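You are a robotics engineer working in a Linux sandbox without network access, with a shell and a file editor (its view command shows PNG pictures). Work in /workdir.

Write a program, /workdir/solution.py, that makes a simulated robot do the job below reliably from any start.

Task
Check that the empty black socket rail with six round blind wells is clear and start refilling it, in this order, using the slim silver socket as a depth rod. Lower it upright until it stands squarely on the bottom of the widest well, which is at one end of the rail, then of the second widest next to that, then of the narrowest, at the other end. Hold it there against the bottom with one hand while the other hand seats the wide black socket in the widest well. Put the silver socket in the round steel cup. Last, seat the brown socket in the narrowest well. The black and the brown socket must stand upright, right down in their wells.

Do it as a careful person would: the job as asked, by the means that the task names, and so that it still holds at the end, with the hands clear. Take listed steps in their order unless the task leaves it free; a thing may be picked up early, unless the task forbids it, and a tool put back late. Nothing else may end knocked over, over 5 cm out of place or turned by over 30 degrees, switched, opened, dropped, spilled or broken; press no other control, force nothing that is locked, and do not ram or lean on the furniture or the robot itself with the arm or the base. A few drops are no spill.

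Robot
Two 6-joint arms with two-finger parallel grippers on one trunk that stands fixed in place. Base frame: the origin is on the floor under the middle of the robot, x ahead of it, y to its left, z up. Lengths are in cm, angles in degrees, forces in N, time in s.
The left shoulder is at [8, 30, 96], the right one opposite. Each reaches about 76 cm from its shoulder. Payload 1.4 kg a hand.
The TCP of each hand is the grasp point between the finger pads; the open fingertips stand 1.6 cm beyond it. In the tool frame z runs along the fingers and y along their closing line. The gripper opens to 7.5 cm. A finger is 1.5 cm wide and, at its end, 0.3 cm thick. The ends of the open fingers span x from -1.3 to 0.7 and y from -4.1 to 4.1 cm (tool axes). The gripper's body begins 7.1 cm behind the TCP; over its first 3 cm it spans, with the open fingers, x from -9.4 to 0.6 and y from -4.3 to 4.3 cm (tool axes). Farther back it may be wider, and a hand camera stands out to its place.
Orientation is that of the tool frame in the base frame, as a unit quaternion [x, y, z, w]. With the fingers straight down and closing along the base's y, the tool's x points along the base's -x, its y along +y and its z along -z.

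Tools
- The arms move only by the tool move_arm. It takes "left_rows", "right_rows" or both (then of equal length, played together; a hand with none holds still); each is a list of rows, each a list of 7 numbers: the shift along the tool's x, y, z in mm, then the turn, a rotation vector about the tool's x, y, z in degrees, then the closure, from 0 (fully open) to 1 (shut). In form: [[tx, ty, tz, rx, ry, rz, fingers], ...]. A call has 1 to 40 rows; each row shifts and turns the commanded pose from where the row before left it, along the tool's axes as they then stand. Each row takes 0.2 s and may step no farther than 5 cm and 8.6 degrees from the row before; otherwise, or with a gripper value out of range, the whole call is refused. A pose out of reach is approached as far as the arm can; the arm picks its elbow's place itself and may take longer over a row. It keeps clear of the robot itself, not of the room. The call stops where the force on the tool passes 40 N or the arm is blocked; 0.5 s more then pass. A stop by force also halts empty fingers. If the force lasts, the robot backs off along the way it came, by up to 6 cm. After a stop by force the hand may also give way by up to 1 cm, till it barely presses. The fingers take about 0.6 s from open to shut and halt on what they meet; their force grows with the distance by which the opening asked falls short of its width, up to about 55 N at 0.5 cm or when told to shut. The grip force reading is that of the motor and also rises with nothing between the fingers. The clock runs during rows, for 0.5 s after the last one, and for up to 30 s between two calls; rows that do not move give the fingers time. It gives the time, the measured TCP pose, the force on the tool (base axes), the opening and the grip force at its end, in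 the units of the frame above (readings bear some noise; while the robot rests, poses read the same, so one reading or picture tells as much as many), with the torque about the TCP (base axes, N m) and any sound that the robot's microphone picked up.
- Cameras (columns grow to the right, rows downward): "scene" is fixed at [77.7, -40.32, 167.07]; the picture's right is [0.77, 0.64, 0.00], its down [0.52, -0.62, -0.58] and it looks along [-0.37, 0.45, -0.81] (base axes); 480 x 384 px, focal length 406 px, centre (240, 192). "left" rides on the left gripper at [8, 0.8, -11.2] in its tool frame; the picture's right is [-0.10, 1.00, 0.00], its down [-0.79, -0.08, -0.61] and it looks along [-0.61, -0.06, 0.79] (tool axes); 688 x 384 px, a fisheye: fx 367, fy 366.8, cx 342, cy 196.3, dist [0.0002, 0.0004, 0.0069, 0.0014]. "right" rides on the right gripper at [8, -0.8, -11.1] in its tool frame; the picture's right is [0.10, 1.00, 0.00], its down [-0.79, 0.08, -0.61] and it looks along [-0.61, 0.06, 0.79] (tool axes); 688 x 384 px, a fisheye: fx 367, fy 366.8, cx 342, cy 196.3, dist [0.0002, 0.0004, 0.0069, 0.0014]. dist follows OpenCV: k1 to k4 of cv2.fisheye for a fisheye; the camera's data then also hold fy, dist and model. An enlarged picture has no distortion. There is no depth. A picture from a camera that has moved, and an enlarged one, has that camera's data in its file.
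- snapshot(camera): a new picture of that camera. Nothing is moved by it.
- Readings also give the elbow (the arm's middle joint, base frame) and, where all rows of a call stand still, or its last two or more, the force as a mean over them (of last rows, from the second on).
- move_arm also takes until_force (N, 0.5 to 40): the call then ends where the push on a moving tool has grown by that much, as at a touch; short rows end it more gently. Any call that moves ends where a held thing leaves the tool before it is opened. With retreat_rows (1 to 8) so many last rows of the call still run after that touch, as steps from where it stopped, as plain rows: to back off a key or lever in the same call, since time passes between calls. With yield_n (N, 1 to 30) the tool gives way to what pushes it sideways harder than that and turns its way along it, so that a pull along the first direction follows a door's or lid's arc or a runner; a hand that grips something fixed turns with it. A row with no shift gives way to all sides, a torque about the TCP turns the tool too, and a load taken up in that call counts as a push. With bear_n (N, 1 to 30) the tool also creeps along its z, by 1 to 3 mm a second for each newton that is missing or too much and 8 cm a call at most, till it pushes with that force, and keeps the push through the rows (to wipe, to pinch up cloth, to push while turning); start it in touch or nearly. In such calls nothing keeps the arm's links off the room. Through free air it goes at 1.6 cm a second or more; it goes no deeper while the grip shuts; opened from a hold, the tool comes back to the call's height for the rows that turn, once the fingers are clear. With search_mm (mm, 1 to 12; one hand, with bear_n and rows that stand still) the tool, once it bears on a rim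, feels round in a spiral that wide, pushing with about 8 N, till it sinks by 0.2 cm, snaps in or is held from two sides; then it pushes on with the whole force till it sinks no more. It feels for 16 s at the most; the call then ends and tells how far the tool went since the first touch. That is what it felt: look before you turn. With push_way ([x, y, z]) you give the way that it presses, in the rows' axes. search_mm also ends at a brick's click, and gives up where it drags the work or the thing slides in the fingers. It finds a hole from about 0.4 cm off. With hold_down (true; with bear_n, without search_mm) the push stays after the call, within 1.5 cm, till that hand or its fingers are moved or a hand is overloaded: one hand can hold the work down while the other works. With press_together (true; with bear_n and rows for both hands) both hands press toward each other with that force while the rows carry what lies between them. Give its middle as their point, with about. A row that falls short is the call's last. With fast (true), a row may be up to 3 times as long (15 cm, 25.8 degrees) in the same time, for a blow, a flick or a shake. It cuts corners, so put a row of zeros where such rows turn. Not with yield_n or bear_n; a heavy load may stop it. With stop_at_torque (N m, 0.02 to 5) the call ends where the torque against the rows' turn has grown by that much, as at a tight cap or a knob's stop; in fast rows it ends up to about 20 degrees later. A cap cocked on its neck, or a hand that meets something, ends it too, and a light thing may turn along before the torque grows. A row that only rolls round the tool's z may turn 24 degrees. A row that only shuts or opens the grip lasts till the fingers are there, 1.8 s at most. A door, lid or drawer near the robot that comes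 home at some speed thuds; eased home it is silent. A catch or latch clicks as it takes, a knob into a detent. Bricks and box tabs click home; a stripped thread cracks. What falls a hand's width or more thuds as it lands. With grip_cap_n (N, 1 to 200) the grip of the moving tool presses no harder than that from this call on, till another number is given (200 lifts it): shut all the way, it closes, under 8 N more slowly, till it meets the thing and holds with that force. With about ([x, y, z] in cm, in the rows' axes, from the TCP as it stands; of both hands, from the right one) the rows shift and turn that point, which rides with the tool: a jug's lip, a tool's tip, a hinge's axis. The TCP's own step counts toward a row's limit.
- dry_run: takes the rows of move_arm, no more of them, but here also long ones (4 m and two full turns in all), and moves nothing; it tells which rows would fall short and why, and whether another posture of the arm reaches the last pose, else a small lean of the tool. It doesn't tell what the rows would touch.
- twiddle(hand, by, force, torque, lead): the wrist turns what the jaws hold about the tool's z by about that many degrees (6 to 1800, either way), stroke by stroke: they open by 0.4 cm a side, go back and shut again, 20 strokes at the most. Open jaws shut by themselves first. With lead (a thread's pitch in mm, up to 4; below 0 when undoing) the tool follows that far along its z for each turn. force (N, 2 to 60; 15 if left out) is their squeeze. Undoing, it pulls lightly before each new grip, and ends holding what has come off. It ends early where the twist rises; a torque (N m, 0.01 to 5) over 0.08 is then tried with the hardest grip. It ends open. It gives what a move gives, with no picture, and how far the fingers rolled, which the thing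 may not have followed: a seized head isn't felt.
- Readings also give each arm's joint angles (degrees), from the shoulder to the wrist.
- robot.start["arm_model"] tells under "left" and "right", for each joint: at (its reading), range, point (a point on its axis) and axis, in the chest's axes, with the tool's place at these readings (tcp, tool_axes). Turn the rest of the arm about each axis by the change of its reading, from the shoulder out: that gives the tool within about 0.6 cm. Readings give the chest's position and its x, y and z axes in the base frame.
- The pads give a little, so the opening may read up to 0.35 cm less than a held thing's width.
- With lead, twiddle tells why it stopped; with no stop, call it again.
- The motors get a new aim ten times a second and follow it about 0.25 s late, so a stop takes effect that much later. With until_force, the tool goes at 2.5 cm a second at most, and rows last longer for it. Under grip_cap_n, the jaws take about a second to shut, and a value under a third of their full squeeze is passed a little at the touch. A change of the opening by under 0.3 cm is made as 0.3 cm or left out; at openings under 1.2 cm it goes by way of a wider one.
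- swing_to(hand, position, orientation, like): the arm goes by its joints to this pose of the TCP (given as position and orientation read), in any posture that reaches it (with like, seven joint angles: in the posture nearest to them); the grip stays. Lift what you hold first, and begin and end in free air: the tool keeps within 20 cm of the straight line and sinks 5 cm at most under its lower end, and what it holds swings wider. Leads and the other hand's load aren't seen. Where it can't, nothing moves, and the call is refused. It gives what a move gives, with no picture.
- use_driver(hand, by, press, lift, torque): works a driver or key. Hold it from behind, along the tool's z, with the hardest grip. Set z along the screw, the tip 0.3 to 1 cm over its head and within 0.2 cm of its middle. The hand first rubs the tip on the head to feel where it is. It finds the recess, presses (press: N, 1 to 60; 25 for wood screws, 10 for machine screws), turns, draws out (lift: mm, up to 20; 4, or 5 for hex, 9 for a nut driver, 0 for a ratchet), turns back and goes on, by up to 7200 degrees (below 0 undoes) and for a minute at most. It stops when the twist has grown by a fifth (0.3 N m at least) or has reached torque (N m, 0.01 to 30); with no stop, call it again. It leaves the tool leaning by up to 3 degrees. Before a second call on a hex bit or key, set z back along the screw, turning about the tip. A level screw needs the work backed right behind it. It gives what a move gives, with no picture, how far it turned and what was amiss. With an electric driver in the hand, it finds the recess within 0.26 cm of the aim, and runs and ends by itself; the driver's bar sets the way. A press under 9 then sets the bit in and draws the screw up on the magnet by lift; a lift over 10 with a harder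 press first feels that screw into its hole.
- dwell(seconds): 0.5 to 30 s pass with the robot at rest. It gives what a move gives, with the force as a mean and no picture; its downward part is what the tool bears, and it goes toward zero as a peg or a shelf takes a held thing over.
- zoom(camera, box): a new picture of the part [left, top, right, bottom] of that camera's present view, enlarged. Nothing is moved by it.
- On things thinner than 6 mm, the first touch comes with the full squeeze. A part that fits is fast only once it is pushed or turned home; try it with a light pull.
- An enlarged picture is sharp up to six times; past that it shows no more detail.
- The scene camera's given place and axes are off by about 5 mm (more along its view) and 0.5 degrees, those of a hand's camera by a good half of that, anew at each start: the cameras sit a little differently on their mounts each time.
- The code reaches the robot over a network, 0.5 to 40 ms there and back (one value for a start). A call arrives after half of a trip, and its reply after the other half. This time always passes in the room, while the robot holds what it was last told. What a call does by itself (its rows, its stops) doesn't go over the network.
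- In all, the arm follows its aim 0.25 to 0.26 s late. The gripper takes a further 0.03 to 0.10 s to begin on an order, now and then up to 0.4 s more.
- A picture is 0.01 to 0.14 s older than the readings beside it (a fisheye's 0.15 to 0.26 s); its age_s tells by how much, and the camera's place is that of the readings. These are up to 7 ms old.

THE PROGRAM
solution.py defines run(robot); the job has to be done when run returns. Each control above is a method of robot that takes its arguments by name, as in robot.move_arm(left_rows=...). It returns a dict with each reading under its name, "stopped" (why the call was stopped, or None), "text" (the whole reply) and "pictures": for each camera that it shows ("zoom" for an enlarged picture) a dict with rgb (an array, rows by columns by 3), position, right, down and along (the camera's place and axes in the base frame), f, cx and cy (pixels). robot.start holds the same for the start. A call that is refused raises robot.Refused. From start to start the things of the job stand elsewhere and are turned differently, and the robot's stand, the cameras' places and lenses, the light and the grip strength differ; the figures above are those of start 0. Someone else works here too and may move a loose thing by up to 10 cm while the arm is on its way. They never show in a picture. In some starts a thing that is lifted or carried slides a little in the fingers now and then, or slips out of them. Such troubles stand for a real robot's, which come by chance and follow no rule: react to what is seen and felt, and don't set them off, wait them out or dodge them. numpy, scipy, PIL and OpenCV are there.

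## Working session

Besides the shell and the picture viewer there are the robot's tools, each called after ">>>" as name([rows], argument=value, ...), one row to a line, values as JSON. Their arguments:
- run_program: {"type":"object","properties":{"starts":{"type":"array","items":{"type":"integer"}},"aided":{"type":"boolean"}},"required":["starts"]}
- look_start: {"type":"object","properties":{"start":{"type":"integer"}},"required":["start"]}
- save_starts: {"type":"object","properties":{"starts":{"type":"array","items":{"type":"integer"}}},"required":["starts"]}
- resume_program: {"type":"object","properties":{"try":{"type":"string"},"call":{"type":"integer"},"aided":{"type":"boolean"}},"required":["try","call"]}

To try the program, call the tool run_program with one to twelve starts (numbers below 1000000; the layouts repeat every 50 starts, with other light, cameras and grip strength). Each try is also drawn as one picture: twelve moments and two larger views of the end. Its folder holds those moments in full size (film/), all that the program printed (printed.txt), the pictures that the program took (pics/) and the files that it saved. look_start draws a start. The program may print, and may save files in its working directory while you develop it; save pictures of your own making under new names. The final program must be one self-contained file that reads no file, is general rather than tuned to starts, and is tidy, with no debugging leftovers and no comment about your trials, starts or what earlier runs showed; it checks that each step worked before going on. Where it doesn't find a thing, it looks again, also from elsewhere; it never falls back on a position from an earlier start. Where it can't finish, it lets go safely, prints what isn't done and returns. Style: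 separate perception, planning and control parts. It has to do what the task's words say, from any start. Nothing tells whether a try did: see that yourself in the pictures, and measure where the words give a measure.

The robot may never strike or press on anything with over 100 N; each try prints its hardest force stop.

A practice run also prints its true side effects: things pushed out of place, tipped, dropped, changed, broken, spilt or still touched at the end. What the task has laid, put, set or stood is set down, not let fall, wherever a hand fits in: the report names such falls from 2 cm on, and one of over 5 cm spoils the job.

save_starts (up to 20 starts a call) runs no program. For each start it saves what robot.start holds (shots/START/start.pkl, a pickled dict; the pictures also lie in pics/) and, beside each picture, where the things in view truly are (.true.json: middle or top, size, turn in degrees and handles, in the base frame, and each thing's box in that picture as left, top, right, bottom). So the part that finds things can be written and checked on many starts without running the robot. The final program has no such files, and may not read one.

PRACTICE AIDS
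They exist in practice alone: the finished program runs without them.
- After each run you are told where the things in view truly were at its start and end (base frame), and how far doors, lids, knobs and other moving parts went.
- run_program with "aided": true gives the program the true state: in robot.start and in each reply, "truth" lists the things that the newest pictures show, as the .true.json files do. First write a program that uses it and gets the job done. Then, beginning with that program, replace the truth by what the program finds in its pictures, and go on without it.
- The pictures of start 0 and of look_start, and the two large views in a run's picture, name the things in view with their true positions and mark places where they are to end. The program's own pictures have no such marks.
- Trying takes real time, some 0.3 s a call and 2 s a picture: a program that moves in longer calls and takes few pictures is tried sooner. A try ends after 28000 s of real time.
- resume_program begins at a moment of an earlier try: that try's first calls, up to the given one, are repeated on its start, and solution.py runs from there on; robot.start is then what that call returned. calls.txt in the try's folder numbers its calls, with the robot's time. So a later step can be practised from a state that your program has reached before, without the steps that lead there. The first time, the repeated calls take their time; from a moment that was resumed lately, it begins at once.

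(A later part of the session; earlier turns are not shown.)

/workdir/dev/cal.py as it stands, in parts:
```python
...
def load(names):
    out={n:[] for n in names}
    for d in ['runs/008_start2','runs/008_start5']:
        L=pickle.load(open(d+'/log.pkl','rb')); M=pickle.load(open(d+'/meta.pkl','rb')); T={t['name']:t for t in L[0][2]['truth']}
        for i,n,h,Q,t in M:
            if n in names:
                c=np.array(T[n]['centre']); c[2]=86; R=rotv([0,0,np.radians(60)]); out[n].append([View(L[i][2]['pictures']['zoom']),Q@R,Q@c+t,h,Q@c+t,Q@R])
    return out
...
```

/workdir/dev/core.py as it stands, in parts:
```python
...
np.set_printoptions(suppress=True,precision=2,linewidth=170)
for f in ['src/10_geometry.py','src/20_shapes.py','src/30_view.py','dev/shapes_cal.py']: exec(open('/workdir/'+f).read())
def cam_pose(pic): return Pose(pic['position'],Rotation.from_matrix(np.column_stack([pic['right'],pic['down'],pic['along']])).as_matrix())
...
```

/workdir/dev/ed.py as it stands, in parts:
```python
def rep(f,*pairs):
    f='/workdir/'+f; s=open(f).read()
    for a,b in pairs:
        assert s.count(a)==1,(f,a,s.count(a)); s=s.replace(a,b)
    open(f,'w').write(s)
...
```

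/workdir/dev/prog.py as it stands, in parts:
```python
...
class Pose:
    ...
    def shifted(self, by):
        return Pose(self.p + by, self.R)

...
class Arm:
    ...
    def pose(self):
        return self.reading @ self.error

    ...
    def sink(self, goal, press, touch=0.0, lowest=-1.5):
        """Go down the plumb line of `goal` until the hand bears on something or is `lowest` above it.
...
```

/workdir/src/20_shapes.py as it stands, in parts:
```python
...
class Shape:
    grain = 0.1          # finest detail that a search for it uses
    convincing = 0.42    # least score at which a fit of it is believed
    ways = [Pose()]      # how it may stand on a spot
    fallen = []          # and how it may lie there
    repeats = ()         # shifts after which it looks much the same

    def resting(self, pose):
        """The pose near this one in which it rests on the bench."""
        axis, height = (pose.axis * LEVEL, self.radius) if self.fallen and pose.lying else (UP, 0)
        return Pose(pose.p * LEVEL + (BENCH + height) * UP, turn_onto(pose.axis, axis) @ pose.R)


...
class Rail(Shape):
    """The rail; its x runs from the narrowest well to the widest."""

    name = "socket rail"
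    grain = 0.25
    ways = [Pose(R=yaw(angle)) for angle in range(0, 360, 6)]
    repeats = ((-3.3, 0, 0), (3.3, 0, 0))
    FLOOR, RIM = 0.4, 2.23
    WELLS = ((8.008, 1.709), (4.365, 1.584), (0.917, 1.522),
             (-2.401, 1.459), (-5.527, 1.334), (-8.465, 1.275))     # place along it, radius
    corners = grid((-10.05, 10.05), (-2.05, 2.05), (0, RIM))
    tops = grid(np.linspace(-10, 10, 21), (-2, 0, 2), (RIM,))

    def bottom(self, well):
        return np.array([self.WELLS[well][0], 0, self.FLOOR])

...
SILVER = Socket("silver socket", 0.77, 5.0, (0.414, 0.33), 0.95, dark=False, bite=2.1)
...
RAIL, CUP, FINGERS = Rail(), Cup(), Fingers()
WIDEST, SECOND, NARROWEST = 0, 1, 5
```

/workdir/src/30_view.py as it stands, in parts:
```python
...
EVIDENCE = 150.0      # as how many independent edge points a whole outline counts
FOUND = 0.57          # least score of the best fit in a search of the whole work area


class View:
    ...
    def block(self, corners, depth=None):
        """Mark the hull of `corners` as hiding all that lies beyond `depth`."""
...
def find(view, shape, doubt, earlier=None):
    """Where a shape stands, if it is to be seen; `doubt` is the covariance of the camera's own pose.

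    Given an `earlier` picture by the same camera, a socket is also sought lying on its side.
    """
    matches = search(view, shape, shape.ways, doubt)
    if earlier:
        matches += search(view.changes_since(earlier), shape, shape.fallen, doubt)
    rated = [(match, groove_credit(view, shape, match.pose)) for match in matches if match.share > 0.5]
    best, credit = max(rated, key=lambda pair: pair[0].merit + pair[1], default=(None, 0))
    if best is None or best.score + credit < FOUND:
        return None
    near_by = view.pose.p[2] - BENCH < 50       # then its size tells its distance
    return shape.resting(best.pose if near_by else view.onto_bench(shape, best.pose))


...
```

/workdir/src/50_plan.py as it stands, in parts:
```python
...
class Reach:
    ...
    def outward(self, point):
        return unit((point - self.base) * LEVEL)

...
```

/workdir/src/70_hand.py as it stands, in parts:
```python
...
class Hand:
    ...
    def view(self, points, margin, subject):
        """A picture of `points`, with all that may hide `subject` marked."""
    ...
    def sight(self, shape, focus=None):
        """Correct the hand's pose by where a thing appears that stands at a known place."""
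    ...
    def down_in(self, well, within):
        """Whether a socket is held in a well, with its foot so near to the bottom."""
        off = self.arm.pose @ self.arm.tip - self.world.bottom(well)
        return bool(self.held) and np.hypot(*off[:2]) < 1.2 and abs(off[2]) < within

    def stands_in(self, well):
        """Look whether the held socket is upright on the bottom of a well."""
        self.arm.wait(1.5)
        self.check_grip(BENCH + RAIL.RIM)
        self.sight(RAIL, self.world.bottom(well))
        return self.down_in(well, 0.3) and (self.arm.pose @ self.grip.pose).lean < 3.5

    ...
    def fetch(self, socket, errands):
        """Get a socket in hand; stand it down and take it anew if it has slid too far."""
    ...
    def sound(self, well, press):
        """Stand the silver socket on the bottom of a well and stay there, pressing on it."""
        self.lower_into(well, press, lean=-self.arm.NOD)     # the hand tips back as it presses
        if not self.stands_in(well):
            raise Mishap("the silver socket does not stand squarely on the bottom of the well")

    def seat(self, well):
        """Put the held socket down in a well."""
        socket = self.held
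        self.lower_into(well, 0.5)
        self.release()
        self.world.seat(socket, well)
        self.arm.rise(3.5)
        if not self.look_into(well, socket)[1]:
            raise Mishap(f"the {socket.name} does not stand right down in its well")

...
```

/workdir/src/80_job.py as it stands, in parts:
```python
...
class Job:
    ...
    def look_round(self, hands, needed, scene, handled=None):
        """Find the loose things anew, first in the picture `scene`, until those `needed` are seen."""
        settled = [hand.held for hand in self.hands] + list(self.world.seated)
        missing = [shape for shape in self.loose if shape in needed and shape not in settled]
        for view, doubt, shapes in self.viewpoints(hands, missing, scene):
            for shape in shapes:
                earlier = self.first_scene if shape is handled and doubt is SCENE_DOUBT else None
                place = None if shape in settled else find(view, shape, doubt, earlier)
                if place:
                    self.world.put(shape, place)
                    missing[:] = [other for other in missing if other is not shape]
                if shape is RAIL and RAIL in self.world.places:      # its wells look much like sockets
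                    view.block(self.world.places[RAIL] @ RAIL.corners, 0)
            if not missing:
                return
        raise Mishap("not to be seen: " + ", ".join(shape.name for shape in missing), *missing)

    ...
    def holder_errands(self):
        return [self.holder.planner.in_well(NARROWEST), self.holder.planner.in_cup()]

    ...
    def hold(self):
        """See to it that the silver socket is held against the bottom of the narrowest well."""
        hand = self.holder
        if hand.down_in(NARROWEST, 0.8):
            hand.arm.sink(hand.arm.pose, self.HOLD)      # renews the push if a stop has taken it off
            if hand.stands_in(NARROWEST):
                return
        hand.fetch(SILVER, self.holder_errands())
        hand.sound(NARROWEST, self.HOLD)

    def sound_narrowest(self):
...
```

View /workdir/dev/a.png

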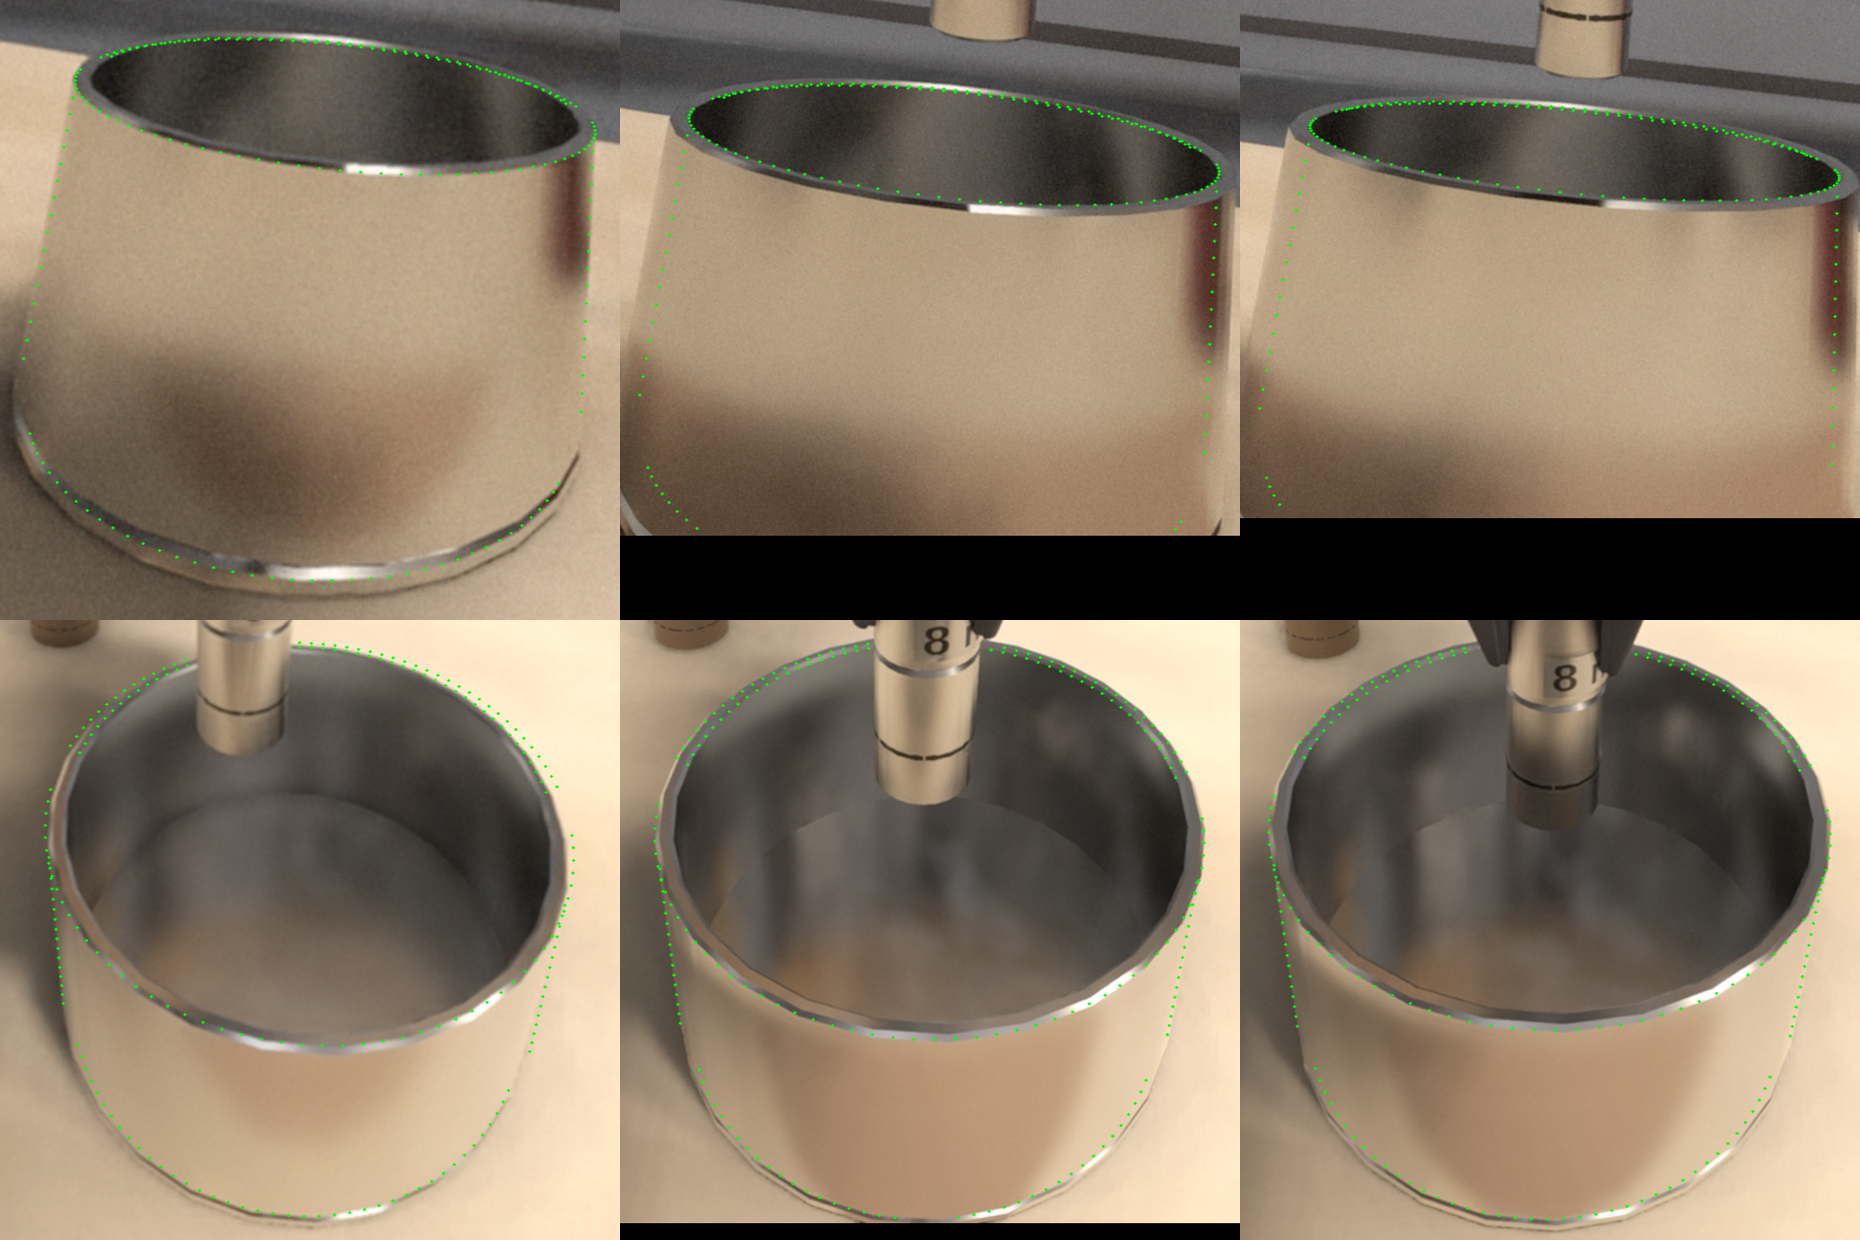

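```bash
cd /workdir; python3 - <<'E'
import sys; sys.path.insert(0,'dev')
from ed import rep
rep('src/80_job.py',('''                if shape is RAIL and RAIL in self.world.places:      # its wells look much like sockets
                    view.block(self.world.places[RAIL] @ RAIL.corners, 0)
''','''                if place or shape is RAIL and shape in self.world.places:     # lest it be taken for a socket
                    view.block(self.world.places[shape] @ shape.corners, None if shape is CUP else 0)
'''))
rep('src/30_view.py',('''FOUND = 0.57          # least score of the best fit in a search of the whole work area
''',''),('best.score + credit < FOUND','best.score + credit < shape.unmistakable'))
rep('src/20_shapes.py',('''    convincing = 0.42    # least score at which a fit of it is believed
''','''    convincing = 0.42    # least score at which a fit of it is believed where it is expected
    unmistakable = 0.57  # and in a search of the whole work area
'''),('''    grain = 0.2
    FLOOR, RIM, RADIUS''','''    grain, convincing, unmistakable = 0.2, 0.38, 0.48
    FLOOR, RIM, RADIUS'''))
E
dev/build.sh; grep -n FOUND dev/*.py | head; sed -n '/MISHAP 236/,/END seat left t=6/p' runs/025_start120/trace.txt | grep -E "END|plan|shunt|MISHAP|!!|sink|False" | cut -c1-170
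```

```text
1575 dev/prog.py
MISHAP 236 Mishap: the left arm stopped: stopped in row 5 (left hand): the held thing left the tool; the commanded pose is now the measured one.
  plan black socket [67.39 20.85 87.59] (inf, None)
  shunt (array([66.96, 19.18, 88.44]), array([49.65, 18.53, 88.44]), 'turn 45 tilt 50')
279 END pick left t=378.1 black socket [67.8 19.2 89.7] 90 rel [14.7   2.94  2.2 ] silver [-8.27 -0.27  0.4 ] 1 
  291 sink l 10 calls load [-0.43  0.13 -0.89] miss [-0.22  0.01  0.09] 0.9
294 END let_down left t=398.1 black socket [50.4 18.  87.5] 90 rel [ 4.96 17.41  0.  ] silver [-8.27 -0.27  0.4 ] 1 
  plan black socket [51.16 19.53 87.59] cost 2.89 tilt 30 slant 76 bite 1.5
  plan black socket [51.16 19.53 87.59] cost 2.89 tilt 30 slant 76 bite 1.5
  plan black socket [51.16 19.53 87.59] cost 2.89 tilt 30 slant 76 bite 1.5
339 END pick left t=471.8 black socket [50.6 18.  89.5] 90 rel [ 5.06 17.24  2.  ] silver [-8.32 -0.19  0.4 ] 1 
  354 sink l 11 calls load [-0.55  0.12 -0.99] miss [-0.25  0.01 -0.31] 0.9
360 END stand left t=501.8 black socket [51.7 19.3 87.5] 0 rel [ 6.73 16.94  0.  ] silver [-8.32 -0.19  0.4 ] 1 
  plan black socket [51.72 19.47 86.  ] cost 1.00 tilt 48 slant -12 bite 1.9
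  plan black socket [51.72 19.47 86.  ] cost 0.90 tilt 48 slant -12 bite 1.9
397 END pick left t=561.5 black socket [51.9 19.2 89.6] 0 rel [ 6.75 16.71  2.1 ] silver [-8.32 -0.19  0.4 ] 1 
  403 sink r 6 calls load [-1.19 -0.59 -2.02] miss [-0.21 -0.15 -0.01] 1.0
  !! 408 stopped in row 8 (left hand): the held thing left the tool; the commanded pose is now the measured one 
408 END seat left t=575.5 black socket [58.  15.3 87.5] 0 rel [6.42 9.48 0.  ] silver [-8.09 -0.4   0.5 ] 1 EXC
MISHAP 408 Mishap: the left arm stopped: stopped in row 8 (left hand): the held thing left the tool; the commanded pose is now the measured one.
  plan black socket [58.08 15.36 86.  ] cost 0.88 tilt 48 slant -0 bite 1.9
  plan black socket [58.08 15.36 86.  ] cost 0.84 tilt 48 slant -0 bite 1.9
448 END pick left t=628.8 black socket [57.8 15.4 89.3] 1 rel [6.41 9.7  1.8 ] silver [-8.14 -0.31  0.4 ] 1 
  454 sink r 6 calls load [-0.9  -0.51 -1.9 ] miss [-0.03 -0.05  0.2 ] 0.6
  480 sink l 8 calls load [0. 0. 0.] miss [-0.06  0.03 -1.21] 0.6
  483 sink l 3 calls load [-0.25  0.05 -0.79] miss [ 0.05 -0.03 -0.95] 0.4
489 END seat left t=670.3 black socket [66.9 11.9 87.9] 0 rel [7.93 0.07 0.4 ] silver [-7.95 -0.43  0.4 ] 2 
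```

```bash
cd /workdir; python3 - <<'E'
import sys; sys.path.insert(0,'dev')
from ed import rep
rep('src/80_job.py',('''        if hand.down_in(NARROWEST, 0.8):
            hand.arm.sink(hand.arm.pose, self.HOLD)      # renews the push if a stop has taken it off
            if hand.stands_in(NARROWEST):
                return
        hand.fetch(SILVER, self.holder_errands())
        hand.sound(NARROWEST, self.HOLD)
''','''        if not hand.keeps_down(NARROWEST, self.HOLD):
            hand.fetch(SILVER, self.holder_errands())
            hand.sound(NARROWEST, self.HOLD)
'''))
rep('src/70_hand.py',('''    def seat(self, well):
''','''    def keeps_down(self, well, press):
        """Whether the socket is still pressed onto the bottom of a well; renews a push that a stop took off."""
        if not self.down_in(well, 0.8):
            return False
        if not self.arm.load.any():
            self.sight(RAIL, self.world.bottom(well))
            aim = self.world.bottom(well) - 0.15 * self.arm.reach.outward(self.arm.pose.p)
            self.arm.sink(self.arm.pose.shifted(aim - self.arm.pose @ self.arm.tip), press)
        return self.stands_in(well)

    def seat(self, well):
'''))
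E
dev/build.sh
```

```text
1582 dev/prog.py
```

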